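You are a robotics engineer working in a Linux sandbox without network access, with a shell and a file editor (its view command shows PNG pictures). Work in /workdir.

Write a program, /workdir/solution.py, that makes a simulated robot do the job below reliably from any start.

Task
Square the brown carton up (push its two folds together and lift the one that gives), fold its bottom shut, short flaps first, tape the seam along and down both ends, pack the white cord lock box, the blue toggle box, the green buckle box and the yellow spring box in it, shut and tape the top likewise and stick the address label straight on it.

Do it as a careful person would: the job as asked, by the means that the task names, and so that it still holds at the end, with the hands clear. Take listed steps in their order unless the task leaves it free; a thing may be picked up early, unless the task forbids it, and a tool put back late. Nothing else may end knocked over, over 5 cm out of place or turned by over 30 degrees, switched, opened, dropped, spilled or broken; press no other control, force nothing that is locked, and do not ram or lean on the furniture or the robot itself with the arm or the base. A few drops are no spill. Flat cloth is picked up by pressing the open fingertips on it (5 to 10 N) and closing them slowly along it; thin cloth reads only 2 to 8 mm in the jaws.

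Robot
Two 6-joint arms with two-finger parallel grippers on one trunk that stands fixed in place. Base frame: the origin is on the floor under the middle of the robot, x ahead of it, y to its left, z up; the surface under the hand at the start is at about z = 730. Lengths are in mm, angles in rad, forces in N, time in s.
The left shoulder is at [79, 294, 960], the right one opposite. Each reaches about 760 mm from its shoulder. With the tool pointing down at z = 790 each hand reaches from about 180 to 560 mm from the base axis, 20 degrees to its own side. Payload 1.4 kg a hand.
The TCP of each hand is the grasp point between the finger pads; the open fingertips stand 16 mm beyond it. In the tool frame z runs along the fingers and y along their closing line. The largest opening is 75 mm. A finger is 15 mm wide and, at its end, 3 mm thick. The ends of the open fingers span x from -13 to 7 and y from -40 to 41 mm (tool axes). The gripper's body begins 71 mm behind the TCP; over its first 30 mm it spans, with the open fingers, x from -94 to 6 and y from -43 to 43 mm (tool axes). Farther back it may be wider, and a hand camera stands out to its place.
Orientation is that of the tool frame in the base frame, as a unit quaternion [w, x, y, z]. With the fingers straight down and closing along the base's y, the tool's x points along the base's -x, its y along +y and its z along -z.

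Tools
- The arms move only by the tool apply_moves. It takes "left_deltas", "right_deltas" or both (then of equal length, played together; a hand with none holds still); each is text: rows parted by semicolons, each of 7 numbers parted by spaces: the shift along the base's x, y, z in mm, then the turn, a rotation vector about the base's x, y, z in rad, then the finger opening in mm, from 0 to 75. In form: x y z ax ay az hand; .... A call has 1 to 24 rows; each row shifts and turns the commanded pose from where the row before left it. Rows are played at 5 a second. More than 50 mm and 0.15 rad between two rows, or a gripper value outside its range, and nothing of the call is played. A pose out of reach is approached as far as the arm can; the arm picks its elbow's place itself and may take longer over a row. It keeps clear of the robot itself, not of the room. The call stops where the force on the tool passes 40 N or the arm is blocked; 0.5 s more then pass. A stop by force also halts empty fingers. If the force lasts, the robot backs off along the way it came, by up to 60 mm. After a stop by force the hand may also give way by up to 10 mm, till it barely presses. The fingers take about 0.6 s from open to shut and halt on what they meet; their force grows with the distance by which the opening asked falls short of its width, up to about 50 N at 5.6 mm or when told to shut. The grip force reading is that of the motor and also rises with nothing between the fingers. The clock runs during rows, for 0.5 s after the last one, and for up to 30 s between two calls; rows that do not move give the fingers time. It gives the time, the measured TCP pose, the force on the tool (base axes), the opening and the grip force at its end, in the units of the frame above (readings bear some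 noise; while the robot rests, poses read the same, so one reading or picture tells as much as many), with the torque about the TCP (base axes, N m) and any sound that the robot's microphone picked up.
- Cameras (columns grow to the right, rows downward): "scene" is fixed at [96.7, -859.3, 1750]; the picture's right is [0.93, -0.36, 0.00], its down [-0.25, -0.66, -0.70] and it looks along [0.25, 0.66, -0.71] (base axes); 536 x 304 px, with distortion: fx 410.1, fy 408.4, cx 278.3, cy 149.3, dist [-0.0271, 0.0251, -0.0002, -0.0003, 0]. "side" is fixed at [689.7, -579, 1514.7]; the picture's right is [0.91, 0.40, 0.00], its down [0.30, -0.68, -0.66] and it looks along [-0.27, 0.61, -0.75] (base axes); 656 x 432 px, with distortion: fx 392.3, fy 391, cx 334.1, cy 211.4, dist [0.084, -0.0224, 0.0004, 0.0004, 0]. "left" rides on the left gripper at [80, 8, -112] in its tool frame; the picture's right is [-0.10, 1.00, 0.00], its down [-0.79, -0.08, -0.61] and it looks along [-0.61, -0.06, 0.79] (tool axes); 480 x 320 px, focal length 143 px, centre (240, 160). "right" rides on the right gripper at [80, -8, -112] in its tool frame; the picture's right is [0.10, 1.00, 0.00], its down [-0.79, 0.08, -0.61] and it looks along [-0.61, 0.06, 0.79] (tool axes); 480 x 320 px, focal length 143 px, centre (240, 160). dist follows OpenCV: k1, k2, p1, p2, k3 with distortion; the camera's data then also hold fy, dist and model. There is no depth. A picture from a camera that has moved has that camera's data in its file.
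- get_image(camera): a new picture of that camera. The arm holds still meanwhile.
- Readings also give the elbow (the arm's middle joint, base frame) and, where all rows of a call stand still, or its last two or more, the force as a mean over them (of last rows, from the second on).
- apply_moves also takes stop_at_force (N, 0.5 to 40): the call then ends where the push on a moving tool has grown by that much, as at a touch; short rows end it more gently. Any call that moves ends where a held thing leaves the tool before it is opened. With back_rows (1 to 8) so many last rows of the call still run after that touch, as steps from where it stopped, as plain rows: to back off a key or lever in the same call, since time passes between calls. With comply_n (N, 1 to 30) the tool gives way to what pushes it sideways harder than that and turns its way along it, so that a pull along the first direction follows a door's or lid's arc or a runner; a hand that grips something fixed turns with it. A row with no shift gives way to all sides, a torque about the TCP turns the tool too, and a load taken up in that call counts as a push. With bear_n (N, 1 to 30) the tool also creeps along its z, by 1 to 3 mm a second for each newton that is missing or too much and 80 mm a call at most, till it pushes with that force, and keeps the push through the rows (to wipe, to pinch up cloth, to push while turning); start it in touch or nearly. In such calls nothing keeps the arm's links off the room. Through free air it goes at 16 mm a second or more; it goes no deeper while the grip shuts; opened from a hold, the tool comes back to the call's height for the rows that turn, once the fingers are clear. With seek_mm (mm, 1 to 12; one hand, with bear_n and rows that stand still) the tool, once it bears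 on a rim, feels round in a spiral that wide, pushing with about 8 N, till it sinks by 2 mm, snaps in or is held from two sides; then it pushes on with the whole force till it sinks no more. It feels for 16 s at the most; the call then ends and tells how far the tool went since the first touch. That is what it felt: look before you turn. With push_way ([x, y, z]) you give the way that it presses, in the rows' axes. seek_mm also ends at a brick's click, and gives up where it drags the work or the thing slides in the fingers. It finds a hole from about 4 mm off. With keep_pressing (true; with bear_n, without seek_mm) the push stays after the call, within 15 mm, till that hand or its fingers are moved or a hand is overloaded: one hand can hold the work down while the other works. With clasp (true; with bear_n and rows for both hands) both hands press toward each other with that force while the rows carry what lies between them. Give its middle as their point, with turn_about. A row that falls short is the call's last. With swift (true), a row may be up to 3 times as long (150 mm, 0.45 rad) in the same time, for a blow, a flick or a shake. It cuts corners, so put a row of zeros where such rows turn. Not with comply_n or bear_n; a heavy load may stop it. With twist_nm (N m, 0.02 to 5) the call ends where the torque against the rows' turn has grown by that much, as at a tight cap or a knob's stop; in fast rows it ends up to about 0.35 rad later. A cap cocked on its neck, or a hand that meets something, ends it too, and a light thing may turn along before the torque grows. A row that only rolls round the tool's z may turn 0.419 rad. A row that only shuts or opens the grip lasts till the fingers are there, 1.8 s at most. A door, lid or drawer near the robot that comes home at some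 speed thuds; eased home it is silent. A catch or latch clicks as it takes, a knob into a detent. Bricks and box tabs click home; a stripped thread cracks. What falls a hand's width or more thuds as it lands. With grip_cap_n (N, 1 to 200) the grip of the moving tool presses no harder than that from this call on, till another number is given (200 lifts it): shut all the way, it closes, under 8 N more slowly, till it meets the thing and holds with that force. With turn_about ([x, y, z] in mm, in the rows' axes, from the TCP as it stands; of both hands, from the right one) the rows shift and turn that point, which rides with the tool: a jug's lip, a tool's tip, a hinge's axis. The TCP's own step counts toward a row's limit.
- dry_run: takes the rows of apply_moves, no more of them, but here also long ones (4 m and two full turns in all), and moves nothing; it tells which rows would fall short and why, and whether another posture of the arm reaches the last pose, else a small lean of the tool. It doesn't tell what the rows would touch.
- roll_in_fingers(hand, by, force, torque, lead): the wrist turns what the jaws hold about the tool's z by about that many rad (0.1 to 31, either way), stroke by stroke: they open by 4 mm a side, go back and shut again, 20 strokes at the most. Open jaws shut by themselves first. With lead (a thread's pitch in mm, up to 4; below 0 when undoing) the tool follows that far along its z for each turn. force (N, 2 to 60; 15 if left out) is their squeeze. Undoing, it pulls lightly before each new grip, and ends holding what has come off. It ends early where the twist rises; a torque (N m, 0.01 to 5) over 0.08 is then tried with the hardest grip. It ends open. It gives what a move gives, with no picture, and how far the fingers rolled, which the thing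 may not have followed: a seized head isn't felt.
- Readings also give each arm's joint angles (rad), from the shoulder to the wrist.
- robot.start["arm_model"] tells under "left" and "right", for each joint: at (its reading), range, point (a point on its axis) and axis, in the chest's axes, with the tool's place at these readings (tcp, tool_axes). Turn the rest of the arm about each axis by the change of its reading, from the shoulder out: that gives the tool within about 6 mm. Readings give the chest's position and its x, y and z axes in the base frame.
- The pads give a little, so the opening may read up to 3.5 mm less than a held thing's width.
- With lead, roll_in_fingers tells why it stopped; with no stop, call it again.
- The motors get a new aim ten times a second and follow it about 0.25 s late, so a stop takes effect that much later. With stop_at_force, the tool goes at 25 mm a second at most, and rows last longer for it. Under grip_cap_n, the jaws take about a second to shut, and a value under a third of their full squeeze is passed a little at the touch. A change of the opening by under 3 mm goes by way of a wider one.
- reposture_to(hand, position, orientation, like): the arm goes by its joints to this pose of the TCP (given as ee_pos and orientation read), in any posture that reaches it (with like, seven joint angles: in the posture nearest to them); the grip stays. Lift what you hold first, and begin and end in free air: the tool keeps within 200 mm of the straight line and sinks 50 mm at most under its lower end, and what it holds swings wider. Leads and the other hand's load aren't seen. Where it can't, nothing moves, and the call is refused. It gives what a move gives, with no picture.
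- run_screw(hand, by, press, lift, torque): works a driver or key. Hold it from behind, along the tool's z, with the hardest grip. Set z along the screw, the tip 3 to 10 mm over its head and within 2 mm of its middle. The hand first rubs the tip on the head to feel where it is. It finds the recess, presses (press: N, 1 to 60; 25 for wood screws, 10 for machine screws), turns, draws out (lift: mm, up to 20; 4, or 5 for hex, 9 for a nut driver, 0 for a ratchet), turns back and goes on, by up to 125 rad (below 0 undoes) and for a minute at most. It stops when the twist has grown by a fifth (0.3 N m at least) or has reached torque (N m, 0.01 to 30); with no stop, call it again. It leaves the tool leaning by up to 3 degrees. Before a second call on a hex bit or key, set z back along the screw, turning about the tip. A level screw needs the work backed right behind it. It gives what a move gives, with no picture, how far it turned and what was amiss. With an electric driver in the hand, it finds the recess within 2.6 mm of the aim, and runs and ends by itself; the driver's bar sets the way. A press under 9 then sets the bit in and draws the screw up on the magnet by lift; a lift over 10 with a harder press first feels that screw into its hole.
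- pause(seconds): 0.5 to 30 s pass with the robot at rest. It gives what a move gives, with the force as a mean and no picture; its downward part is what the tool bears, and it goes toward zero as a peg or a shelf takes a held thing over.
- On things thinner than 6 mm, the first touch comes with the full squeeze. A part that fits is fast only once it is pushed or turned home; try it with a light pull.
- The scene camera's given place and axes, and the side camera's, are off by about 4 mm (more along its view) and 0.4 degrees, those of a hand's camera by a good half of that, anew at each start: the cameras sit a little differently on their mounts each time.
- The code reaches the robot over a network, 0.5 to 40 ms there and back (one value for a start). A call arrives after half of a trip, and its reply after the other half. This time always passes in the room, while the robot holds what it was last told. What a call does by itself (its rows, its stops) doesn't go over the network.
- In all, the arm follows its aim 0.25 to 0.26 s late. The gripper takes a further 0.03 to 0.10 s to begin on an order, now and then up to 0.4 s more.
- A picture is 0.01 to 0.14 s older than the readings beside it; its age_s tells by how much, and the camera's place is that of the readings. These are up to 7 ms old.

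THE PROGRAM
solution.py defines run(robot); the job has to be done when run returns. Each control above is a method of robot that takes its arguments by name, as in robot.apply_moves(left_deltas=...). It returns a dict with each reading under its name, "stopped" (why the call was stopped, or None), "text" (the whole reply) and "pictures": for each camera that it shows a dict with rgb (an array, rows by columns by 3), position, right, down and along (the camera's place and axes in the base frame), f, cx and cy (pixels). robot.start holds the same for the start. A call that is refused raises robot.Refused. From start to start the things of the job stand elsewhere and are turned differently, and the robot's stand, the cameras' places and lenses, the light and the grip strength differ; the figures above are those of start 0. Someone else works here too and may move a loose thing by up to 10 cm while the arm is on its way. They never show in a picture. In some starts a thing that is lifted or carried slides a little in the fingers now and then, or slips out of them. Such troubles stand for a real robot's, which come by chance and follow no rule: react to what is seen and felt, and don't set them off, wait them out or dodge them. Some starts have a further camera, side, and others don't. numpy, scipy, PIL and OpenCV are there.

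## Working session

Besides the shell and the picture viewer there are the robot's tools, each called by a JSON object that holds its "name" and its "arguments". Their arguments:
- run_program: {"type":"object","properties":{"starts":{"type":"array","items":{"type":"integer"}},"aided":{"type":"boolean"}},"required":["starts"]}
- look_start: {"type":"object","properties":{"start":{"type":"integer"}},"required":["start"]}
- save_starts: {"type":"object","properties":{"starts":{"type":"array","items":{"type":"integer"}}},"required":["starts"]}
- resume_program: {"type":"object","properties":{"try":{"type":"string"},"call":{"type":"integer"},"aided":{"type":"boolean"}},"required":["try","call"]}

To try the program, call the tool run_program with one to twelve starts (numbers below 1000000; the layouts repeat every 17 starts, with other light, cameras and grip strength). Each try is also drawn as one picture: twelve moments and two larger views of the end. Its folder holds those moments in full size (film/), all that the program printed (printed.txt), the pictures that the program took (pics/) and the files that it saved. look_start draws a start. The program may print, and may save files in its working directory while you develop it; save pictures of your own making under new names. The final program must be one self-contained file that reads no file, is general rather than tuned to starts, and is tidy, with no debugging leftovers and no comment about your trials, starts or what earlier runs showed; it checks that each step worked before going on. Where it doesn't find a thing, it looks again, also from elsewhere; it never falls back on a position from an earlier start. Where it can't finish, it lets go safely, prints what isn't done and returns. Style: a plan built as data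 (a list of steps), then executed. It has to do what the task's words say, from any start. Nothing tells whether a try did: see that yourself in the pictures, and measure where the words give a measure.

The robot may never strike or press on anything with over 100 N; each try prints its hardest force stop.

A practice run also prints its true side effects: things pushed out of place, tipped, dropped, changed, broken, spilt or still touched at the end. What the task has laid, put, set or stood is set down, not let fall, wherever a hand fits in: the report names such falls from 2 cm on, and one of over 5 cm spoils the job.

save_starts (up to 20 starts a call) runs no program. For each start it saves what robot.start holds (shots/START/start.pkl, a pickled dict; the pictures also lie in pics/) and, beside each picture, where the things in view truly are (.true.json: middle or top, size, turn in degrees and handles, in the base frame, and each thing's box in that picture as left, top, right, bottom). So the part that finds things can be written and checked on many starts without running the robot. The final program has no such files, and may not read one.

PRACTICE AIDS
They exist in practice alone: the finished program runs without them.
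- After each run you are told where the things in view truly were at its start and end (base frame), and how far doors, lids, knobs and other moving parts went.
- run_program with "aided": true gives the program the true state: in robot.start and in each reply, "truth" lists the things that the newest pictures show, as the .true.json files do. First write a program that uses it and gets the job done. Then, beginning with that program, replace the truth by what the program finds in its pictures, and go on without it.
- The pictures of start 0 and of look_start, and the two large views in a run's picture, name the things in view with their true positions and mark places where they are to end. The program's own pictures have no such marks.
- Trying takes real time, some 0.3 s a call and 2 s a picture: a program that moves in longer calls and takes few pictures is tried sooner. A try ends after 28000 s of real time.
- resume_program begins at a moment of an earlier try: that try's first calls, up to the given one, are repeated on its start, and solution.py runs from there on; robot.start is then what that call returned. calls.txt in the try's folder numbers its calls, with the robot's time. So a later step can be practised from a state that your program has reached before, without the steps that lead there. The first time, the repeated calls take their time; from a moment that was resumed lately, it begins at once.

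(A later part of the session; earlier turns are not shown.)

```bash
cd /workdir && cat src/e_vision.py src/g_sight.py
```

```text
# ---------------------------------------------------------------------------
# Finding things in pictures
# ---------------------------------------------------------------------------

CELL, MAP_CORNER, MAP_SIZE = 6, vec(-400, -1020), (310, 340)    # the map that is searched
COLOUR_WEIGHTS = vec(1, 1, 0.2)

# Edge points of a patch that were found in a picture: their numbers, the planes through the
# camera on which they must lie, the size of a pixel there, and all that should have shown.
Match = collections.namedtuple("Match", "index planes pixel expected")

# A fitted thing, its edge points that were found and missed, and the doubt (mm) on its place.
Sighting = collections.namedtuple("Sighting", "thing found missed doubt")


def sample(image, pixels, how=cv2.INTER_NEAREST):
    """Values of an image at an array (m, n, 2) of pixels."""
    return cv2.remap(image, pixels.astype(np.float32), None, how, borderMode=cv2.BORDER_REPLICATE)


class Camera:
    """A fixed camera, or one that rides on an arm."""

    def __init__(self, given, arm=None):
        self.given = self.mount = given     # its pose as the robot gives it and as it truly is
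        self.arm = arm
        self.balance = vec(0, -0.03, 4.8)   # the colour cast and the table's brightness


class View:
    """A picture with its pixels sorted by colour, and the robot's bulk that hides things in it."""

    def __init__(self, picture, camera, balls):
        self.lens, self.camera = picture, camera
        self.angles = camera.arm and camera.arm.angles() - camera.arm.offset
        self.rgb = cv2.GaussianBlur(np.ascontiguousarray(picture["rgb"], np.uint8), (0, 0), 0.7)
        self.size = vec(*self.rgb.shape[1::-1])
        self.focal, self.centre = vec(picture["f"], picture.get("fy", picture["f"])), vec(picture["cx"], picture["cy"])
        self.place()
        self.screen = self.robot_depth(balls)
        self.colours = self.sort_colours()

    def place(self):
        """Where the picture was taken from, by the present calibration."""
        arm = self.camera.arm
        self.pose = arm.tool(self.angles + arm.offset) @ self.camera.mount if arm else self.camera.mount
        return self.pose

    def robot_depth(self, balls):
        """How far one sees before the robot is in the way, for every fourth pixel."""
        row, column = np.mgrid[:self.size[1]:4, :self.size[0]:4]
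        flat = (np.c_[column.ravel(), row.ravel()] - self.centre) / self.focal
        rays, eye = unit(np.c_[flat, np.ones(len(flat))]) @ self.pose[:3, :3].T, origin(self.pose)
        depth = free_length(eye, rays, ROBOT_BODY)
        for centre, radius in zip(balls[:, :3] - eye, balls[:, 3]):
            along, radius = rays @ centre, radius + 1 + norm(centre) / 100
            if norm(centre) > 2 * radius:
                hit = along > np.sqrt(centre @ centre - radius ** 2)
                depth[hit] = np.minimum(depth[hit], along[hit] - radius)
        return cv2.erode(depth.reshape(row.shape).astype(np.float32), np.ones((3, 3)))

    def cast(self, tint):
        """The colour of the light all over the picture. The table serves as the grey card."""
        pixels, seen = self.locate(np.transpose(combinations(range(150, 850, 15), range(-600, 600, 15), (TABLE,))))
        if seen.sum() < 100:
            return self.camera.balance
        casts = sample(tint, pixels[None, seen])[0] - vec(*PALETTE["table"][:2], 0)
        blueness = (casts - self.camera.balance) @ vec(-1, 1, 0)
        table = blueness > np.clip(np.percentile(blueness, 90) - 0.17, -0.24, -0.08)
        if table.sum() < 100:
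            return self.camera.balance
        self.camera.balance = usual = np.median(casts[table], 0)
        nodes = (np.transpose(combinations(range(8), range(12)))[:, ::-1] + 0.5) / (12, 8) * self.size
        weights = np.exp(-(norm(nodes[:, None] - pixels[seen][table], axis=-1) / 70) ** 2)
        local = weights @ (casts[table] - usual) / (weights.sum(1, keepdims=True) + 3) * vec(1, 1, 0.5)
        return usual + cv2.resize(local.reshape(8, 12, 3), tint.shape[1::-1])

    def sort_colours(self):
        """The nearest colour of the palette for each pixel."""
        red, green, blue = np.moveaxis(np.log(self.rgb + np.float32(4)), -1, 0)
        tint = np.stack([red - green, blue - green, green], -1)
        known = np.array(list(PALETTE.values())) * COLOUR_WEIGHTS
        likeness = ((tint - self.cast(tint)) * COLOUR_WEIGHTS).reshape(-1, 3) @ known.T - (known ** 2).sum(1) / 2
        return likeness.argmax(1).astype(np.uint8).reshape(green.shape)

    def project(self, points):
        local = (points - origin(self.pose)) @ self.pose[:3, :3]
        flat = np.clip(local[..., :2] / np.maximum(local[..., 2:], 1e-3), -5, 5)
        if "dist" in self.lens:
            squared = np.minimum((flat ** 2).sum(-1, keepdims=True), 1.2)
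            flat = flat * (1 + squared * (self.lens["dist"][0] + squared * self.lens["dist"][1]))
        return flat * self.focal + self.centre

    def locate(self, points, screens=()):
        """The pixels of some points, and which of them can be seen."""
        pixels, eye = self.project(points), origin(self.pose)
        seen = ((pixels > 3) & (pixels < self.size - 4)).all(1)
        column, row = (pixels[seen].T / 4).round().astype(int)
        distance = norm(points[seen] - eye, axis=1)
        seen[seen] = (self.screen[row, column] > distance + 10) \
            & (free_length(eye, unit(points[seen] - eye), screens) > distance - 3)
        return pixels, seen

    def shows(self, colours, pixels):
        return np.isin(list(PALETTE), colours)[sample(self.colours, pixels)]

    def match(self, colours, blocks, screens, reach):
        """Look across the outline of some cuboids for where their colours end."""
        pairs, eye = edge_points(blocks), origin(self.pose)
        index = np.flatnonzero(self.locate(pairs[:, 0], screens)[1])
        points, tangents = pairs[index, 0], pairs[index, 1] - pairs[index, 0]
        across = unit(np.cross(points - eye, tangents))

        def clear(offset):
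            return np.isinf(free_length(eye, unit(points + offset * across - eye), blocks))

        across = across * np.where(clear(0.2) & clear(5), 1, -1)[:, None]
        rim = clear(0.2) & clear(5) & ~clear(-7)
        index, points, tangents, across = index[rim], points[rim], tangents[rim], across[rim]
        if not len(index):
            return Match(index, points, points[:, 0], index)
        here = self.project(points)
        along, out = unit(self.project(points + tangents) - here), self.project(points + across) - here
        pixel = 1 / np.maximum(abs(along[:, 0] * out[:, 1] - along[:, 1] * out[:, 0]), 0.02)
        steps = np.arange(-reach - 3, reach + 4)
        pixels = self.project(points[:, None] + (pixel[:, None] * steps)[..., None] * across[:, None])
        inside, rgb = self.shows(colours, pixels) * 1.0, sample(self.rgb, pixels, cv2.INTER_LINEAR) * 1.0
        rgb -= 0.7 * rgb.mean(-1, keepdims=True)
        change, overall = rgb[:, 2:] - rgb[:, :-2], unit(rgb[:, 6:] - rgb[:, :-6])
        slopes = [(change[:, k:k - 4] * overall).sum(-1) for k in (1, 2, 3)]
        ending = (inside[:, :-6] + inside[:, 1:-5]) * (2 - inside[:, 5:-1] - inside[:, 6:]) / 4
        score = ending * slopes[1] / (1 + (steps[3:-3] / reach) ** 2)
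        rows, best = np.arange(len(index)), score.argmax(1)
        before, peak, after = (slope[rows, best] for slope in slopes)
        offset = best - reach + np.clip((after - before) / np.maximum(4 * peak - 2 * before - 2 * after, 1), -1, 1)
        planes = unit(np.cross(points + (offset * pixel)[:, None] * across - eye, tangents))
        planes *= np.sign((planes * across).sum(1))[:, None]
        found = score[rows, best] > 2
        return Match(index[found], planes[found] @ self.pose[:3, :3], pixel[found], index)


def fit(views, build, spread, screens=(), reaches=(12, 7, 4, 3), start=(), slack=1.2):
    """Adjust some values till the things built from them fit their outlines in the pictures.

    spread tells how far each value may be from 0; reaches, how many pixels are searched in each round;
    slack, how far (mm) an outline may be off for other reasons than the picture's grain.
    """
    free = np.flatnonzero(spread)
    scale, values = np.diag(spread)[free], np.pad(start, (0, len(spread) - len(start)))[free] / spread[free]

    def outlines(values):
        things = build(values @ scale)
        return things, [(k, *patch) for k, thing in enumerate(things) for patch in thing.looks()]

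    def misses(values):
        edges = [edge_points(blocks)[:, 0] for _, _, blocks in outlines(values)[1]]
        gaps = []
        for view, row in zip(views, matches):
            points = carry(inv(view.place()), np.vstack([e[m.index] for e, m in zip(edges, row)]))
            gaps.append((points * np.vstack([m.planes for m in row])).sum(1))
        return np.concatenate(gaps) / noise

    for reach in reaches:
        things, patches = outlines(values)
        for view in views:
            view.place()
        others = [[b for j, _, blocks in patches if j != k for b in blocks[::3]] for k in range(len(things))]
        matches = [[view.match(colours, blocks, [*screens, *others[k]], reach) for k, colours, blocks in patches]
                   for view in views]
        listed = [(patch[0], m) for row in matches for patch, m in zip(patches, row)]
        noise = np.hypot(np.concatenate([m.pixel for _, m in listed]) * max(reach / 4, 0.7), slack)
        worth = np.concatenate([np.full(len(m.index), 1 / (1 + len(m.index) / 30)) for _, m in listed])
        miss = misses(values)
        slopes = np.stack([(misses(values + step) - miss) / 0.01 for step in 0.01 * np.eye(len(free))], 1)
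        change = np.zeros(len(free))
        for _ in range(5):
            weighted = slopes.T * worth / (1 + (miss + slopes @ change) ** 2)
            knowledge = weighted @ slopes + np.eye(len(free))
            change = -np.linalg.solve(knowledge, weighted @ miss + values)
        values = values + change
    things, close = build(values @ scale), abs(misses(values)) < 2
    owner = np.concatenate([np.full(len(m.index), k) for k, m in listed])
    doubt = norm((np.sqrt(np.diag(inv(knowledge))) @ scale)[:6] * vec(1, 1, 1, 60, 60, 60))
    found = [int(close[owner == k].sum()) for k in range(len(things))]
    return [Sighting(thing, found[k], sum(len(m.expected) for j, m in listed if j == k) - found[k], doubt)
            for k, thing in enumerate(things)]


class Chart:
    """Maps of level planes that tell where the pictures agree on a colour."""

    def __init__(self, views):
        self.views, self.planes = views, {}
        self.cells = MAP_CORNER + CELL * np.transpose(combinations(*map(range, MAP_SIZE)))

    def agreement(self, colours, z):
        if z not in self.planes:
            votes = np.zeros((len(PALETTE), len(self.cells)), np.int8)
            for view in self.views:
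                pixels, seen = view.locate(np.c_[self.cells, np.full(len(self.cells), z)])
                column, row = pixels[seen].T.round().astype(int)
                votes[view.colours[row, column], np.flatnonzero(seen)] += 1
            self.planes[z] = votes
        votes = self.planes[z]
        total = votes.sum(0, np.float32)
        return (2 * votes[np.isin(list(PALETTE), colours)].sum(0, np.float32) - total) / (total + 0.5)

    def search(self, thing, turns, allowed, count=3):
        """The likeliest places of a thing, turned by one of some angles, in the allowed cells."""
        middle, agreement = origin(thing.pose) * vec(1, 1, 0), functools.lru_cache(None)(self.agreement)
        cells = np.transpose(np.unravel_index(np.flatnonzero(allowed), MAP_SIZE))
        scores = np.zeros((len(turns), len(cells)), np.float32)
        for colours, points in thing.marks():
            offsets = (carry(turn("z", np.array(turns)), points - middle)[..., :2] / CELL).round().astype(int)
            for k, height in enumerate(points[:, 2] - TABLE):
                plane = agreement(colours, TABLE + round(height / 19) * 19)
                scores += plane.take(cells @ (MAP_SIZE[1], 1) + (offsets[:, k] @ (MAP_SIZE[1], 1))[:, None],
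                                     mode="wrap") / len(points)
        places = MAP_CORNER + CELL * cells
        for _ in range(count):
            k, cell = np.unravel_index(scores.argmax(), scores.shape)
            yield thing.at(spot(*places[cell], 0, turns[k]) @ moved(thing.pose, -middle))
            scores[np.ix_(abs(wrap(np.subtract(turns, turns[k]))) < 25, norm(places - places[cell], axis=1) < 40)] = -9


# ---------------------------------------------------------------------------
# Looking
# ---------------------------------------------------------------------------

# How far an arm may differ from its model: its base, its joints' zeros and its camera's mount.
ARM_SPREAD = np.r_[12, 4, 4, 0.01, 0.02, 0.01, 0.006, 0.012, 0.012, 0.05, 0.05, 0.05, 2.3, 2.3, 2.3, [0.004] * 3]
SCENE_SPREAD = np.r_[5, 5, 9, [0.008] * 3]
SMALL_THINGS = {**{name: make_box(name.split()[0]) for name in BOXES}, "gun": make_gun(), "label": make_label()}
HELD_SPREAD = vec(9, 1.5, 9, 0.02, 0.15, 0.04)                  # of a thing between the fingers
TAPE_CONTRAST = 0.22                                            # log of red / blue, against the card
WIDE, CLOSE = (28, 20, 13, 8, 5, 3), (8, 5, 3, 3)               # pixels searched in the rounds of a fit


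def camera_pose(picture):
    pose = shift(*picture["position"])
    pose[:3, :3] = Rotation.from_matrix(np.c_[picture["right"], picture["down"], picture["along"]]).as_matrix()
    return pose


def weight_of(sighting):
    return sighting.found - 1.5 * sighting.missed


def better(sighting, others):
    """The best of some sightings, if it is plainly better than the one at hand."""
    return max([other for other in others if weight_of(other) > weight_of(sighting) + 18 and other.found > other.missed
                and other.missed * sighting.found <= 0.7 * sighting.missed * other.found] + [sighting], key=weight_of)


def clear(sighting, share=0.6):
    return sighting.found >= max(8, share * (sighting.found + sighting.missed)) and sighting.doubt < 5


class Watcher(Planner):
    def __init__(self, robot):
        super().__init__(robot)
        given = {name: camera_pose(picture) for name, picture in robot.start["pictures"].items()}
        self.cameras = {hand: Camera(inv(self.read_pose(hand)) @ given[hand], self.arms[hand]) for hand in HANDS}
        self.cameras["scene"] = Camera(given["scene"])
        self.views = {name: self.view_of(name, robot.start["pictures"][name]) for name in self.cameras}

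    def note(self, reply):
        super().note(reply)
        self.views, self.seen = {}, set()   # the pictures taken and the things seen since the last move

    def view_of(self, name, picture):
        balls = [arm.balls(arm.angles(), self.opening(hand)) for hand, arm in self.arms.items()]
        return View(picture, self.cameras[name], np.vstack(balls))

    def view(self, name):
        if not self.views:
            self.wait(0.5)
        if name not in self.views:
            self.views[name] = self.view_of(name, self.robot.get_image(camera=name)["pictures"][name])
        return self.views[name]

    def screens(self, skip):
        """Cuboids of the things that may hide others."""
        things = [thing for name, thing in self.things.items() if name not in (*skip, "table", "room")]
        things += [arm.held.at(arm.pose() @ arm.held.pose) for hand, arm in self.arms.items()
                   if arm.held and hand not in skip]
        return [b for thing in things for b in thing.blocks()]

    def views_of(self, thing):
        """Pictures from those cameras that point at a thing."""
        def points_at(camera):
            eye = camera.arm.pose() @ camera.mount if camera.arm else camera.mount
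            return unit(origin(inv(eye) @ thing.pose))[2] > 0.4

        return [self.view(name) for name, camera in self.cameras.items() if points_at(camera)]

    def track(self, name, thing, views):
        """Fit a thing that is about where it is thought to be."""
        screens = self.screens((name, "feeder") if name == "label" else (name,))
        return fit(views, lambda values: [thing.varied(values)], thing.spread(), screens)[0]

    def search(self, name, thing, chart, allowed):
        """The best sighting of a thing in some cells of a chart."""
        turns = range(-180, 180, 10) if name in ("gun", "label") else range(-90, 90, 10)
        return max((self.track(name, place, chart.views) for place in chart.search(thing, turns, allowed)), key=weight_of)

    def record(self, name, thing):
        self.things[name] = thing.tidied()
        if name == "label":
            self.things["feeder"] = make_feeder(thing.pose)
        if name == "table":
            self.things["room"] = make_room(thing.pose)

    def on_table(self, chart, margin=0):
        """Which cells of a chart lie on the table."""
        if "table" not in self.things:
            return norm(chart.cells - (500, 0), axis=1) < 600
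        local = carry(inv(self.things["table"].pose), np.pad(chart.cells, ((0, 0), (0, 1))))
        return (abs(local[:, :2]) < np.subtract(TABLE_HALF, margin)).all(1)

    # -- At the start --------------------------------------------------------

    def calibrate(self, views, reaches):
        """Fit the arms' errors, the cameras' places and the known things to the pictures, all at once."""
        names = [name for name, thing in self.things.items() if thing.looks()]
        things = [self.things[name] for name in names]
        spreads = [ARM_SPREAD, ARM_SPREAD, SCENE_SPREAD] + [thing.spread() for thing in things]

        def build(values):
            parts = np.split(values, np.cumsum([len(spread) for spread in spreads])[:-1])
            self.errors = np.concatenate(parts[:3])
            for camera, errors in zip(self.cameras.values(), parts):
                camera.mount = camera.given @ twist(errors[-6:])
                if camera.arm:
                    camera.arm.base, camera.arm.offset = ARM_BASE[camera.arm.hand] @ twist(errors), errors[6:12]
            return [thing.varied(part) for thing, part in zip(things, parts[3:])]

        sightings = fit(views, build, np.concatenate(spreads), self.screens(tuple(names)), reaches, self.errors)
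        for name, sighting in zip(names, sightings):
            self.record(name, sighting.thing)
        for arm in self.arms.values():
            arm.aim = arm.aim._replace(pose=arm.pose())
        return sightings

    def first_look(self):
        """Find the large things from where the robot starts, so that the arms can move safely."""
        views, self.errors = [self.view(name) for name in self.cameras], []

        def trial(name, place, before):
            self.things, self.errors = {**before[0], name: place}, before[1]
            sightings = self.calibrate(views, WIDE if name == "carton" else WIDE[2:])
            return sum(map(weight_of, sightings)), self.things, self.errors

        self.things = {}
        for name, thing, turns, margin in (("carton", make_flat_carton(), range(0, 180, 6), 0),
                                           ("table", make_table(), range(-72, 73, 4), 0),
                                           ("stand", make_stand(), range(-90, 91, 6), 130)):
            places = [place for chart in (Chart(views[-1:]), Chart(views))
                      for place in chart.search(thing, turns, self.on_table(chart, margin), 2)]
            before = self.things, self.errors
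            _, self.things, self.errors = max((trial(name, place, before) for place in places), key=lambda t: t[0])
            self.calibrate(views, CLOSE)
        return views

    def look_round(self, views):
        """Two more views: of what has been seen least, from postures unlike the earlier ones."""
        margins = {"table": 100, "stand": vec(30, 100, 30), "room": 25}
        self.unknown = padded(ROBOT_BODY, 20) + [b for name, margin in margins.items()
                                                 for b in padded(self.things[name].blocks(), margin)]
        targets = carry(self.things["table"].pose, np.transpose(combinations((-220, -70), range(-390, 391, 130), (0,))))
        cover = sum(view.locate(targets)[1] / norm(targets - origin(view.pose), axis=1) ** 2 for view in views)
        for hand, arm in self.arms.items():
            options = (self.outlooks(hand, targets[k], (290, 370), tuple(self.things)) for k in np.argsort(cover))
            poses = np.concatenate([arm.aim.pose[None], *itertools.islice(filter(len, options), 4)])
            before = np.array([view.angles for view in views if view.camera.arm is arm])
            steps = norm((arm.solve(poses)[0][:, None] - before) * vec(1.5, 1.5, 1, 1, 1.2, 0.6), axis=-1)
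            novelty = np.minimum(steps.min(1), 0.5 + 0.25 * len(before))
            self.visit(hand, poses, 0.2 * steps[:, -1] - novelty)
        self.unknown = []
        return [self.view(hand) for hand in HANDS]

    def take_stock(self, views):
        """Improve the calibration, and search the table for the things that are not yet found."""
        self.calibrate(views, WIDE[1:])
        chart, stand = Chart(views), self.things["stand"]
        self.record("stand", max((self.track("stand", stand.at(stand.pose @ shift(y=y)), views)
                                  for y in range(-150, 151, 50)), key=weight_of).thing)
        for name, thing in SMALL_THINGS.items():
            if name not in self.things:
                sighting = self.search(name, thing, chart, self.on_table(chart))
                if clear(sighting) and sighting.found > 40:
                    self.record(name, sighting.thing)

    def survey(self):
        """Look round till all things are found and it is known how far the arms are off."""
        views = self.first_look()
        for rounds in (3, 4, 3, 3):
            for _ in range(rounds):
                views += self.look_round(views)
            views.append(self.view("scene"))
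            self.take_stock(views)
            missing = [name for name in SMALL_THINGS if name not in self.things]
            if len(views) > 15 and not missing:
                self.calibrate(views, CLOSE)
                return
        raise Trouble("not found: " + ", ".join(missing))

    # -- During the job ------------------------------------------------------

    def outlooks(self, hand, target, distances, skip):
        """Free tool poses from which a hand's camera has a point well in view."""
        direction, lean, roll, below, distance = combinations(range(-120, 121, 30), (12, 28, 44), range(0, 360, 30),
                                                              (12, 25, 38), distances)
        eyes = shift(*target) @ pointing(direction, lean, roll) @ shift(z=-distance)
        poses = eyes @ turn("y", below) @ shift(*-origin(self.cameras[hand].mount))
        poses = poses[free_length(target, -eyes[:, :3, 2], padded(ROBOT_BODY, 30) + self.screens(skip)) > distance]
        other = self.standing_balls(OTHER[hand]) + vec(0, 0, 0, 25)
        return poses[self.merit(hand, poses[:, None], OPEN, beside=other) > 20]

    def visit(self, hand, poses, cost):
        """Go to the cheapest of some poses to which there is a way."""
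        for k in np.argsort(cost)[:9:3]:
            with contextlib.suppress(NoWay):
                return self.travel(hand, poses[k], OPEN)

    def glances(self, name, thing, face=Z):
        """Sets of views of a thing: first from where the hands are, then from new places before a face."""
        views, target = self.views_of(thing), origin(thing.pose)
        yield views
        for hand in 2 * sorted(HANDS, key=lambda hand: norm(target - origin(ARM_BASE[hand]))):
            arm = self.arms[hand]
            if arm.held or arm.aim.force.any():
                continue
            poses = self.outlooks(hand, target, (270, 340, 430), (name, "feeder"))
            ways = unit(origin(poses @ self.cameras[hand].mount) - target)
            poses, ways = poses[ways @ face > 0.35], ways[ways @ face > 0.35]
            if len(poses):
                likeness = (ways @ np.transpose([unit(origin(view.pose) - target) for view in views])).max(1)
                self.visit(hand, poses, 900 * np.maximum(likeness, 0.85) + norm(origin(poses) - target, axis=1)
                           + norm((arm.solve(poses)[0] - arm.angles()) * LEVERS, axis=1) / 4)
                views = views + self.views_of(thing)
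                yield views[-4:]

    def sighting(self, name, views, radius=180):
        """The best fit for a thing: as it is thought to be, else in another state, else at another place."""
        thing = self.things[name]
        best = self.track(name, thing, views)
        for _ in range(2):
            if best.missed > 10:
                best = better(best, [self.track(name, other, views) for other in best.thing.variants()])
        if best.missed > 0.3 * best.found or radius > 200:
            chart = Chart(views)
            near = norm(chart.cells - origin(thing.pose)[:2], axis=1) < radius
            for guess in [thing] + thing.variants()[:2]:
                best = better(best, [self.search(name, guess, chart, near)])
                if clear(best, 0.7):
                    break
        return best

    def see(self, name):
        """Where and how a thing is now."""
        if name in self.seen:
            return self.things[name]
        for count, views in enumerate(self.glances(name, self.things[name])):
            sighting = self.sighting(name, views, 180 + 300 * (count // 2))
            self.peek("see", name, sighting, views)
            if clear(sighting, 0.7 if count < 2 else 0.55):
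                self.record(name, sighting.thing)
                self.seen.add(name)
                return self.things[name]
        raise Trouble(f"the {name} is not to be seen")

    def confirm(self, name):
        """Look at a thing from where the hands are: it may have been moved while they came."""
        sighting = self.sighting(name, self.views_of(self.things[name]))
        self.peek("confirm", name, sighting, self.views_of(self.things[name]))
        if clear(sighting):
            self.record(name, sighting.thing)
        elif sighting.missed > sighting.found + 5:
            raise Trouble(f"the {name} is no longer where it was")
        return self.things[name]

    def see_held(self, hand):
        """Find how a thing sits between the fingers."""
        arm = self.arms[hand]
        tool, held = arm.pose(), arm.held
        views = self.views_of(held.at(tool))
        best = max((fit(views, lambda values: [held.at(tool @ twist(values) @ held.pose)], HELD_SPREAD,
                        self.screens((hand,)), start=vec(0, 0, 0, 0, swivel), slack=0.3)[0]
                    for swivel in (0, -0.2, 0.2)), key=weight_of)
        self.peek("held", hand, best, views)
        if best.missed > best.found + 5:
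            raise Trouble(f"the {held.name} has slid in the fingers")
        arm.held = held.at(inv(tool) @ best.thing.pose)

    def tape_shows(self):
        """Whether tape runs up the right end of the carton and on past the middle of the seam."""
        carton = self.see("carton")
        track = np.array([(-END, 0, TOP - depth) for depth in (28, 13)] + [(x, 0, TOP) for x in range(-101, 30, 18)])
        normals = np.where(track[:, 2:] < TOP, -carton.pose[:3, 0], Z)
        points = carry(carton.pose, track + vec(-12, 12, -45, 45)[:, None, None] * Y)
        evidence = np.full(len(track), np.nan)
        for views in self.glances("carton", carton.at(carton.pose @ shift(-END, 0, TOP)), -carton.pose[:3, 0]):
            for view in views:
                pixels, seen = view.locate(points.reshape(-1, 3), self.screens(("carton",)))
                seen = seen.reshape(4, -1).all(0) & ((unit(origin(view.pose) - points[0]) * normals).sum(1) > 0.25)
                rgb = np.log(sample(view.rgb, pixels.reshape(4, -1, 2), cv2.INTER_LINEAR) + 4.0)
                contrast = vec(0.5, 0.5, -0.5, -0.5) @ (rgb[..., 0] - rgb[..., 2])
                evidence[seen] = np.fmax(evidence, contrast)[seen]
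            self.peek("tape", "carton", evidence, views)
            if (evidence > TAPE_CONTRAST).all():
                break
        return (evidence > TAPE_CONTRAST).mean() > 0.5 and not (evidence < TAPE_CONTRAST).any()
```

```bash
cd /workdir && cat src/f_holds.py
```

```text
# ---------------------------------------------------------------------------
# Choosing hand poses. Nothing moves here, so work places can be tried out in thought.
# ---------------------------------------------------------------------------

Choice = collections.namedtuple("Choice", "merit poses hand gap")

AT_TIP = shift(3, 0, -TIP)                  # puts the middle of the fingertips at a frame's origin
OWN_END = {"left": 0, "right": 2}           # the short side of the carton that a hand works at
SHORT_FOLD = (-20, 0, 30, 60, 95, 125, 145, 160)
ON_STACK = 95                               # a short flap lies on the boxes
LONG_FOLD = (-14, 0, 15, 30, 45, 60, 75, 90)
FOLDED = 35                                 # a flap that rests beyond this has been creased
NEAR, FAR = LONG_SIDES
AMPLE = 18                                  # merit that needs no bettering
ROLL_DOWN = 0.25                            # the share of a tumble that is made on the table
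BRINK = 12                                  # things are kept this far from the table's edge
GUN_GRIP = shift(-54, -17, -4) @ pointing(0, 0)
HALF_TURN = turn("z", 180)
TAPING_GRIP = GUN_GRIP @ HALF_TURN
HOVER = shift(z=-60)                        # from a grip back to where the hand waits
BOX_GAP, GUN_GAP, LABEL_GAP = 60, 60, 40    # openings beside these things

# Angle of the short walls and push between the folds, as the flat carton opens.
OPENING = ((0, 7), (6, 10), (6, 16), (7, 22), (9, 26), (13, 26), (19, 20), (30, 11), (45, 7), (60, 5), (74, 4))
STOP_GAP = 7                                # the left fingers stand this far from their fold
OVERBEND = (100, 115, 128, 140)

# Along the seam and layer of each box. They are stacked under the right short flap, which
# can then be held down on them, and leave the left one room to be creased right in.
SLOTS = ((-50, 0), (15, 0), (-58, 1), (2, 1))
LABEL_ASIDE = 32                            # from the seam to the label's middle
LABEL_THIRD = 38

# The roller's way: along the seam, above the top, and how far the gun's head swings back.
REACH = END + ROLLER_RADIUS
STROKE = {"over": (-REACH - 25, 25, -3), "before": (-REACH - 20, -52, -3),
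          "start": (-REACH, -52, -3), "rise": (-REACH, -8, 0),
          "on": (-HALF_LENGTH + 8, ROLLER_RADIUS, 0), "tacked": (-35, ROLLER_RADIUS, 0),
          "off": (HALF_LENGTH - 12, ROLLER_RADIUS, -10), "cut": (REACH + 1, -6, -24)}


def touching(poses, normal):
    """Poses whose fingertips' middle is on a surface, moved so that they just touch it."""
    corners = (TIP_CORNERS - TIP_CORNERS.mean(0)) @ np.swapaxes(poses[..., :3, :3], -1, -2)
    return moved(poses, -(corners * normal[..., None, :]).sum(-1).min(-1)[..., None] * normal)


def first_touch(poses, plate, height):
    """The point of the shut fingers that lies deepest in a plate, which faces x and ends at some z."""
    points = carry(inv(plate) @ poses, SHUT_FINGERS)
    deepest = np.where(points[..., 2] < height, points[..., 0], np.inf).argmin(-1)
    return np.take_along_axis(points, deepest[..., None, None], -2)[..., 0, :]


def gun_on(carton, along, above, swing):
    """Pose of the gun with its roller at a place of the stroke."""
    return (carton.pose @ shift(along, 0, TOP + above) @ turn("y", 90 + swing) @ turn("x", -90)
            @ shift(*-ROLLER))


def tumble_between(carton, goal):
    """The quarter turn about its length, if any, that takes a carton to a goal."""
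    return wrap(90 * round(azimuth(carton.pose[2, 1:3]) / 90 - azimuth(goal.pose[2, 1:3]) / 90))


def carton_way(carton, goal):
    """The carton at moments of its way to a goal. From a tumble it lands on an edge and rolls down."""
    tumble, goal = tumble_between(carton, goal), rested(goal)
    landing = goal.at(goal.pose @ turn("x", -ROLL_DOWN * tumble))
    edge = landing.points()[:, 2].argmin()
    landing = rested(landing.at(moved(landing.pose, goal.points()[edge] - landing.points()[edge])))
    aloft = (1 - ROLL_DOWN) * tumble
    way = [carton.at(blend(carton.pose, landing.pose @ turn("x", -aloft), share) @ turn("x", share * aloft))
           for share in np.linspace(0, 1, 5)]
    return [carton] + [rested(moment, 16 if tumble else 5) for moment in way] + [landing, goal]


def clasped_walls(hand, way):
    """The wall that faces a hand, at each moment of the carton's way."""
    side = max(range(4), key=lambda side: -SIGN[hand] * way[3].wall(side)[1, 0])
    return np.array([moment.wall(side) for moment in way])


def sliding_way(thing, goal):
    return [thing.at(blend(thing.pose, goal.pose, share)) for share in np.linspace(0, 1, 4)]


def bed_of(carton):
    """Frame on the table under the left fold of the lying carton, x along it."""
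    return spot(*point_of(carton.wall(3), y=HALF_LENGTH)[:2], TABLE, yaw_of(carton.pose))


def right_fold(angle):
    """The fold that gives, in the frame of bed_of."""
    radius = 2 * HALF_WIDTH + 5 * sin(angle)
    return shift(-2 * HALF_LENGTH - CARD * sin(angle) - radius * cos(angle), 0, radius * sin(angle) + CARD)


def box_grips(offsets, leans, tilts):
    """Tool poses in a box's frame, across its width, and how awkward each is."""
    end, offset, lean, tilt = combinations((0, 180), offsets, leans, tilts)
    grips = (turn("z", end) @ shift(offset, 0, 3 - abs(tilt) / 9) @ turn("x", tilt) @ pointing(180, lean)
             @ shift(z=abs(lean) / 5) @ AT_TIP)
    return grips, abs(lean) / 6 + abs(tilt)


def gun_grips():
    """Tool poses in the gun's frame, across its handle, and how awkward each is."""
    end, lean = combinations((0, 180), (-10, 0, 10, 20))
    return GUN_GRIP @ turn("y", -lean) @ turn("z", end), abs(lean) / 3


class Planner(Mover):
    def choose(self, hand, poses, gap, cost=0, **conditions):
        merit = self.merit(hand, poses, gap, **conditions)
        best = np.argmax(merit - cost - 50 * (merit <= 0) + self.whim * self.random.random(len(merit)))
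        return Choice(merit[best], poses[best], hand, gap)

    def on_carton(self, hand, poses, gap, cost, states, **conditions):
        """The best of poses that touch the carton, which is in given states meanwhile."""
        return self.choose(hand, poses, gap, cost, near=[[state] for state in states],
                           skip=("carton",), **conditions)

    def pick_poses(self, hand, name, grips, gap, cost=0, places=None):
        """A hand over and at a thing, with the same grip at each of some places."""
        places = places or [self.things[name]]
        poses = [place.pose @ grips @ back for place in places for back in (HOVER, np.eye(4))]
        return self.choose(hand, np.stack(poses, 1), gap, cost, skip=(name, "table"),
                           near=[[self.things["table"]]] * len(poses), margin=6)

    def drag_poses(self, hand, name, way, at, directions=range(-90, 91, 15), rolls=(0, 90, -90), gap=0, **conditions):
        """The fingertips at a point of a thing, all along its way over the table."""
        direction, lean, roll = combinations(directions, (10, 25, 35, 45, 55), rolls)
        tips = np.array([point_of(moment.pose, *at) for moment in way])
        tips = np.vstack([tips[0] + 45 * Z, tips, tips[-1] + 45 * Z])
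        poses = touching(shift(*tips.T) @ pointing(direction, lean, roll)[:, None] @ AT_TIP, Z)
        return self.choose(hand, poses, gap, lean / 4, skip=(name, "table"), margin=3,
                           near=[[moment, self.things["table"]] for moment in way[:1] + way], **conditions)

    def sliding_poses(self, way):
        """Both hands on the flat carton, as far apart as they can well be."""
        beside = None
        for hand in HANDS:
            options = []
            for along, across in ((130, 0), (130, 80), (130, -80), (60, 90), (60, -90)):
                options.append(self.drag_poses(hand, "carton", way, (-SIGN[hand] * along, 2 * CARD, across), beside=beside))
                if options[-1].merit > AMPLE / 2:
                    break
            choice = max(options, key=operator.attrgetter("merit"))
            yield choice
            beside = self.sweep(hand, choice.poses, 0).reshape(len(choice.poses), -1, 4)

    def at_folds(self, hand, carton, angles, tools, gap, above=0, slants=turn("x", vec(0, -10, -20, -30))):
        """Tool poses given in the frame of bed_of, with the first of some slants that does well."""
        carton = carton.at(carton.pose @ shift(STOP_GAP))
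        poses = np.stack([bed_of(carton) @ shift(*origin(place)) @ slants @ tool for place, tool in tools], 1)
        lowest = carry(poses, TIP_CORNERS)[..., 2].min(-1)
        poses = moved(poses, np.maximum(TABLE + above - lowest, 0)[..., None] * Z)
        return self.choose(hand, poses, gap, 7 * np.arange(len(slants)), skip=("carton", "table"),
                           near=[[carton.opened(max(angle, 2)), self.things["table"]] for angle in angles])

    def stop_poses(self, carton, angles):
        """The left fingers over and on the table beside the left fold, as the walls rise.

        The flat carton gives most easily if just a corner of them meets it, level with the crease.
        """
        stations = [(45, angles[0])] + [(0, angle) for angle in angles]
        corner = {} if angles[0] else {"slants": turn("z", vec(22, 35, 48))}
        tools = [(shift(6 if corner else 2.5, 0, z), pointing(0, -max(32, angle - 52), 90) @ AT_TIP)
                 for z, angle in stations]
        return self.at_folds("left", carton, [angle for _, angle in stations], tools, 0, **corner)

    def lift_poses(self, carton):
        """The shut right fingers over, before and against the right fold, as it rises.

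        They lean over the carton: it opens only if they bear on the upper edge of the fold.
        """
        angles = [angle for angle, _ in OPENING]
        tools = [(right_fold(angle), pointing(0, -10 - angle / 18, 90)
                  @ shift(0, -3, np.interp(angle, (0, 10, 60), (0, 5, 20))) @ AT_TIP) for angle in angles]
        before = [(moved(tools[0][0], (-22, 0, z)), tools[0][1]) for z in (45, 0)]
        return self.at_folds("right", carton, [0, 0] + angles, before + tools, 0, above=1)

    def hook_poses(self, carton, angles):
        """The open right fingers over, before and astride the right fold."""
        def hook(depth):
            return pointing(0, 22, 90) @ shift(0, OPEN / 2, depth) @ AT_TIP

        tools = ([(moved(right_fold(angles[0]), (-30, 0, z)), hook(20)) for z in (45, 0)]
                 + [(right_fold(angle), hook(22)) for angle in angles]
                 + [(right_fold(angle), hook(28)) for angle in OVERBEND])
        return self.at_folds("right", carton, [angles[0]] * 2 + [*angles, *OVERBEND], tools, OPEN)

    def squaring_poses(self, carton):
        yield self.lift_poses(carton)
        yield self.stop_poses(carton, (0, OPENING[-1][0]))
        yield self.stop_poses(carton, (22, OVERBEND[0]))
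        yield self.hook_poses(carton, (22, 60))

    def packing_poses(self, carton, number, name=None, box=None):
        """The left hand over and at a box, if one is given, and on its way down into the carton."""
        along, layer = SLOTS[number]
        grips, cost = box_grips((14, 26), (0, 8, 16), (0,))
        k, tilt, pitch, across = combinations(range(len(grips)), (0, 6, 12), (10, 25), (0, 10))
        grips, cost = grips[k.astype(int)], cost[k.astype(int)] + tilt / 4 + across / 10
        height = -SHORT_HINGE + CARD / 2 + (2 * layer + 1) * BOX_HALF[2]
        drop = np.maximum(4 + BOX_HALF[1] * sin(tilt), 0 if layer else 11)
        slot = carton.pose @ shift(along, across, height + drop) @ turn("z", 90)
        rise = LONG_HINGE + FLAP + 45 - height
        poses = [moved(slot, share * rise * Z) @ turn("x", tilt) @ turn("y", share ** 2 * pitch) @ grips
                 for share in (1, 0.7, 0.35, 0)]
        poses = [pose @ inv(grips) @ turn("z", 180 * (grips[:, 0, 0] < 0)) @ grips for pose in poses]
        near = [[carton]] * len(poses)
        if box:
            poses = [box.pose @ grips @ HOVER, box.pose @ grips] + poses
            near = [[self.things["table"], carton]] * 2 + near
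        return self.choose("left", np.stack(poses, 1), BOX_GAP + 4, cost, near=near, margin=3,
                           skip=("carton", "table", name))

    def label_poses(self, carton):
        """One hand at the feeder and on the carton with the label; the other pressing it on."""
        label, options = self.things["label"], []
        veer, lean, roll, facing, side = combinations((-30, -15, 0, 15, 30), (62, 68), (90, -90),
                                                      (0, 180), (1, -1))
        grips = shift(-LABEL_THIRD - 1) @ pointing(veer, lean, roll) @ AT_TIP
        goals = carton.pose @ shift(0, side * LABEL_ASIDE, TOP + 3) @ turn("z", facing)
        poses = [label.pose @ shift(x, 0, z) @ grips for x, z in ((-50, 10), (0, 0), (-25, 55))] \
            + [goals @ shift(x, 0, z) @ grips for x, z in ((15, 75), (0, 0), (-55, 12))]
        for hand in HANDS:
            hold = self.choose(hand, np.stack(poses, 1), 12, abs(veer) / 2 + (68 - lean) / 2 - side - roll / 90,
                               near=[[self.things["feeder"]]] * 3 + [[carton]] * 3,
                               skip=("carton", "label", "feeder"))
            goal = inv(carton.pose) @ hold.poses[4] @ inv(hold.poses[1]) @ label.pose
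            options.append((hold, self.press_poses(OTHER[hand], carton, [point_of(goal, 5)[:2]],
                                                   beside=self.sweep(hand, hold.poses[4], 12))))
        return max(options, key=lambda option: min(choice.merit for choice in option))

    def clasp_poses(self, hand, way):
        """Shut fingers against a wall: before, all along the carton's way, and after.

        The carton can swivel on the fingertips, so they need to follow only a share of its turn.
        """
        tumble, walls = tumble_between(way[0], way[-1]), clasped_walls(hand, way) @ shift(CARD / 2)
        phase, slant, side, behind = combinations(range(0, 360, 10 if tumble else 20), (20, 29, 38, 50), (-1, 1),
                                                  (0,) if tumble else (0, 0.35, 0.7))
        rolled = SIGN[hand] * ROLL_DOWN * tumble * np.eye(len(way))[-1]
        swivel = -behind[:, None] * wrap(yaw_of(walls) - yaw_of(walls[3]))
        grips = turn("y", -90) @ turn("z", phase) @ turn("x", side * slant) @ AT_TIP
        poses = touching(walls @ turn("x", rolled) @ turn("z", swivel) @ grips[:, None], walls[:, :3, 0])
        before, after = (moved(poses[:, [k]], 22 * walls[k, :3, 0]) for k in (0, -1))
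        return self.on_carton(hand, np.concatenate([before, poses, after], 1), 0,
                              abs(slant - 38) / 4 + 6 * behind, way[:1] + way + way[-1:])

    def straddle_poses(self, carton, **conditions):
        """Open left fingers above and on the two long flaps, ahead of the gun."""
        lean, swing, roll, along = combinations(range(10, 61, 10), (-25, -12, 0, 12, 25), (0, 180), (45, 70))
        poses = touching(carton.pose @ shift(along, 0, TOP) @ pointing(180 + swing, lean, roll) @ AT_TIP, Z)
        return self.on_carton("left", np.stack([moved(poses, 70 * Z), poses], 1), OPEN,
                              abs(swing) / 3 + abs(lean - 35) / 10 + along / 8,
                              [carton.shut()] * 2, **conditions)

    def stroke_poses(self, carton, gun):
        """The right hand's poses along the stroke, for a gun held as given."""
        poses = np.array([gun_on(carton, *place) for place in STROKE.values()]) @ inv(gun.pose)
        shut = carton.shut()
        return self.on_carton("right", poses[None], 22, 0, [shut] * len(poses), held=gun)

    def sweep(self, hand, poses, gap, held=None):
        """All the balls of an arm at some poses."""
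        arm = self.arms[hand]
        return arm.balls(arm.solve(poses)[0], gap, held).reshape(-1, 4)

    def taping_poses(self, carton, gun=make_gun().at(inv(TAPING_GRIP))):
        """The stroke, and the hold on both flaps while it starts."""
        stroke = self.stroke_poses(carton, gun)
        yield stroke
        yield self.straddle_poses(carton, beside=self.sweep("right", stroke.poses[[2, 5]], 22, gun) + vec(0, 0, 0, 20))

    def push_poses(self, hand, carton, side):
        """Fingers that push a long flap shut from outside.

        Best they lean over its edge: then they bear down from the start and do not tip the carton.
        """
        direction, lean, roll = combinations(range(0, 360, 20), (15, 25, 35, 45, 55), range(0, 360, 30))
        flaps = np.array([carton.flap(side, angle) @ shift(CARD / 2) for angle in LONG_FOLD])
        tips = touching(shift(*point_of(flaps, z=60).T) @ pointing(direction, lean, roll)[:, None] @ AT_TIP,
                        flaps[:, :3, 0])
        touch = first_touch(tips, flaps, FLAP)
        poses = moved(tips, -touch[..., :1] * flaps[:, :3, 0] - touch[:, 1:2, 1:2] / 2 * flaps[0, :3, 1])
        cost = self.awkwardness(hand, carton, direction) + abs(touch[:, 1, 0] + 12) / 2
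        return self.on_carton(hand, poses, 0, cost,
                              [carton.folded({side: max(angle, 0)}) for angle in LONG_FOLD])

    def backing_poses(self, hand, carton, side, **conditions):
        """A fingertip before and against a long wall, just under its crease."""
        direction, lean, roll = combinations(range(0, 360, 20), (15, 25, 35, 45, 55), range(0, 360, 30))
        wall = carton.wall(side) @ shift(CARD / 2, 0, LONG_HINGE - 14)
        tips = shift(*origin(wall)) @ pointing(direction, lean, roll) @ AT_TIP
        offsets = vec(20, 0)[:, None] * X - first_touch(tips, wall, 14)[:, None] * vec(1, 1, 0)
        poses = moved(tips[:, None], offsets @ wall[:3, :3].T)
        return self.on_carton(hand, poses, 0, self.awkwardness(hand, carton, direction),
                              [carton.folding(4 - side)] * 2, **conditions)

    def awkwardness(self, hand, carton, direction):
        """A cost for a hand that does not come from its own end of the carton."""
        return abs(wrap(direction + 180 - yaw_of(carton.wall(OWN_END[hand])))) / 15

    def short_flap_poses(self, hand, carton, most=180):
        """A fingertip that folds a short flap in, with the palm between the long flaps."""
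        side, angles = OWN_END[hand], np.minimum(SHORT_FOLD, most)
        first, aside, roll = combinations((25, 35, 45), (-12, -6, 0, 6, 12), (90, -90))
        poses = []
        for angle in angles:
            lean = first * np.interp(angle, (0, 95, 150), (1, 0.55, 0.04))
            tool = carton.wall(side) @ turn("x", aside) @ pointing(180, lean, roll)
            across = carton.wall(side)[:3, 1]
            centring = np.clip(-(tool[:, :3, :3] @ vec(-40, 0, -85)) @ across, -42, 42)
            tool[:, :3, 3] = point_of(carton.flap(side, angle), 4, 0, 55) + centring[:, None] * across
            poses.append(tool @ AT_TIP)
        states = [carton.folded({side: max(angle, 0) if angle < 130 else np.nan}) for angle in angles]
        return self.on_carton(hand, np.stack(poses, 1), 0, abs(aside) / 3 + (45 - first) / 5, states)

    def press_poses(self, hand, carton, places, height=TOP, **conditions):
        """A fingertip above and on the top, at one of some places (along, across)."""
        direction, lean, roll, k = combinations(range(0, 360, 30), (10, 25, 40, 52), range(0, 360, 45),
                                                range(len(places)))
        along, across = np.array(places, float)[k.astype(int)].T
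        poses = touching(carton.pose @ shift(along, across, height) @ pointing(direction, lean, roll) @ AT_TIP, Z)
        cost = k + np.maximum(20 - self.arms[hand].hardest(poses, -Z), 0)
        return self.on_carton(hand, np.stack([moved(poses, 50 * Z), poses], 1), 0, cost,
                              [carton] * 2, **conditions)

    def long_flap_poses(self, carton, side, packed=False):
        """The hand that pushes a long flap shut, its poses, and those of the other hand.

        The other hand backs the opposite wall or, on the boxes, holds the short flap down.
        """
        options = []
        for hand in ("left",) if packed else ("right", "left")[::int(sin(90 * side))]:
            push = self.push_poses(hand, carton, side)
            beside = self.sweep(hand, push.poses[[1, -1]], 0)
            if packed:
                hold = self.press_poses("right", carton.folded({2: ON_STACK}).folding(side),
                                        [(-62, -across * sin(90 * side)) for across in (26, 38)],
                                        SHORT_HINGE - 8, beside=beside)
            else:
                hold = self.backing_poses(OTHER[hand], carton, 4 - side, beside=beside)
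            options.append((hand, push, hold))
            if min(push.merit, hold.merit) > AMPLE:
                break
        return max(options, key=lambda option: min(option[1].merit, option[2].merit))

    def folding_poses(self, carton, packed):
        """All that it still takes to shut the upper flaps."""
        if carton.flaps[0, FAR] < FOLDED:
            carton = carton.folded(dict.fromkeys(range(4), 0))
            yield self.short_flap_poses("left", carton)
            yield self.short_flap_poses("right", carton, ON_STACK if packed else 180)
            yield from self.long_flap_poses(carton.folded({0: 90, 2: 90}), FAR, packed)[1:]
        if carton.flaps[0, NEAR] < FOLDED:
            yield from self.long_flap_poses(carton.folded({0: 90, 2: 90, FAR: 53}), NEAR)[1:]

    def filling_poses(self, carton):
        """All that packing the carton and shutting it on the boxes takes."""
        for number in range(len(BOXES) - 1):
            yield self.packing_poses(carton, number)
        yield from self.folding_poses(carton, True)

    def turning_poses(self, carton, motion):
        """A clasp that gives the carton a turn in its own frame."""
        for hand in HANDS:
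            yield self.clasp_poses(hand, carton_way(carton, carton.at(carton.pose @ motion)))

    def footing(self, thing, skip, room=0):
        """What a thing on the table has to spare (mm) from the edge and, beyond some room, from the others."""
        inside = (TABLE_HALF - abs(carry(inv(self.things["table"].pose), thing.feet())[:, :2])).min()
        return min(inside - BRINK, block_distance(thing.points(), self.obstacles(skip + ("table",))).min() - 8 - room)

    def best_place(self, places, needs, least=0):
        """The first of some places where all needs are amply met, or else the best."""
        best, most = None, least
        for count, place in enumerate(itertools.islice(places, 60 if least else 500)):
            merit = np.inf
            for choice in needs(place):
                merit = min(merit, choice.merit)
                if merit <= most:
                    break
            if merit > most:
                best, most = place, merit
            if best and most > AMPLE * (1 - count / 70):
                break
        return best

    def free_places(self, name, thing, ideal, yaws, spread=(180, 270), room=0):
        """A thing at free places of the table, those near an ideal (x, y, yaw) first."""
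        level = inv(spot(*origin(thing.pose)[:2], 0, yaw_of(thing.pose))) @ rested(thing).pose
        x, y, yaw = combinations(range(-spread[0], spread[0] + 1, 30), range(-spread[1], spread[1] + 1, 45), yaws)
        poses = (spot(ideal[0] + x, ideal[1] + y, 0, yaw) @ level)[
            np.argsort(norm(np.c_[x, 0.6 * y, 3 * (yaw - ideal[2])], axis=1))]
        on_table = (abs(origin(inv(self.things["table"].pose) @ poses)[:, :2]) < TABLE_HALF).all(1)
        for place in map(thing.at, poses[on_table & (block_distance(origin(poses), self.obstacles((name, "table"))) > 40)]):
            if self.footing(place, (name,), room) > 0:
                yield place
```

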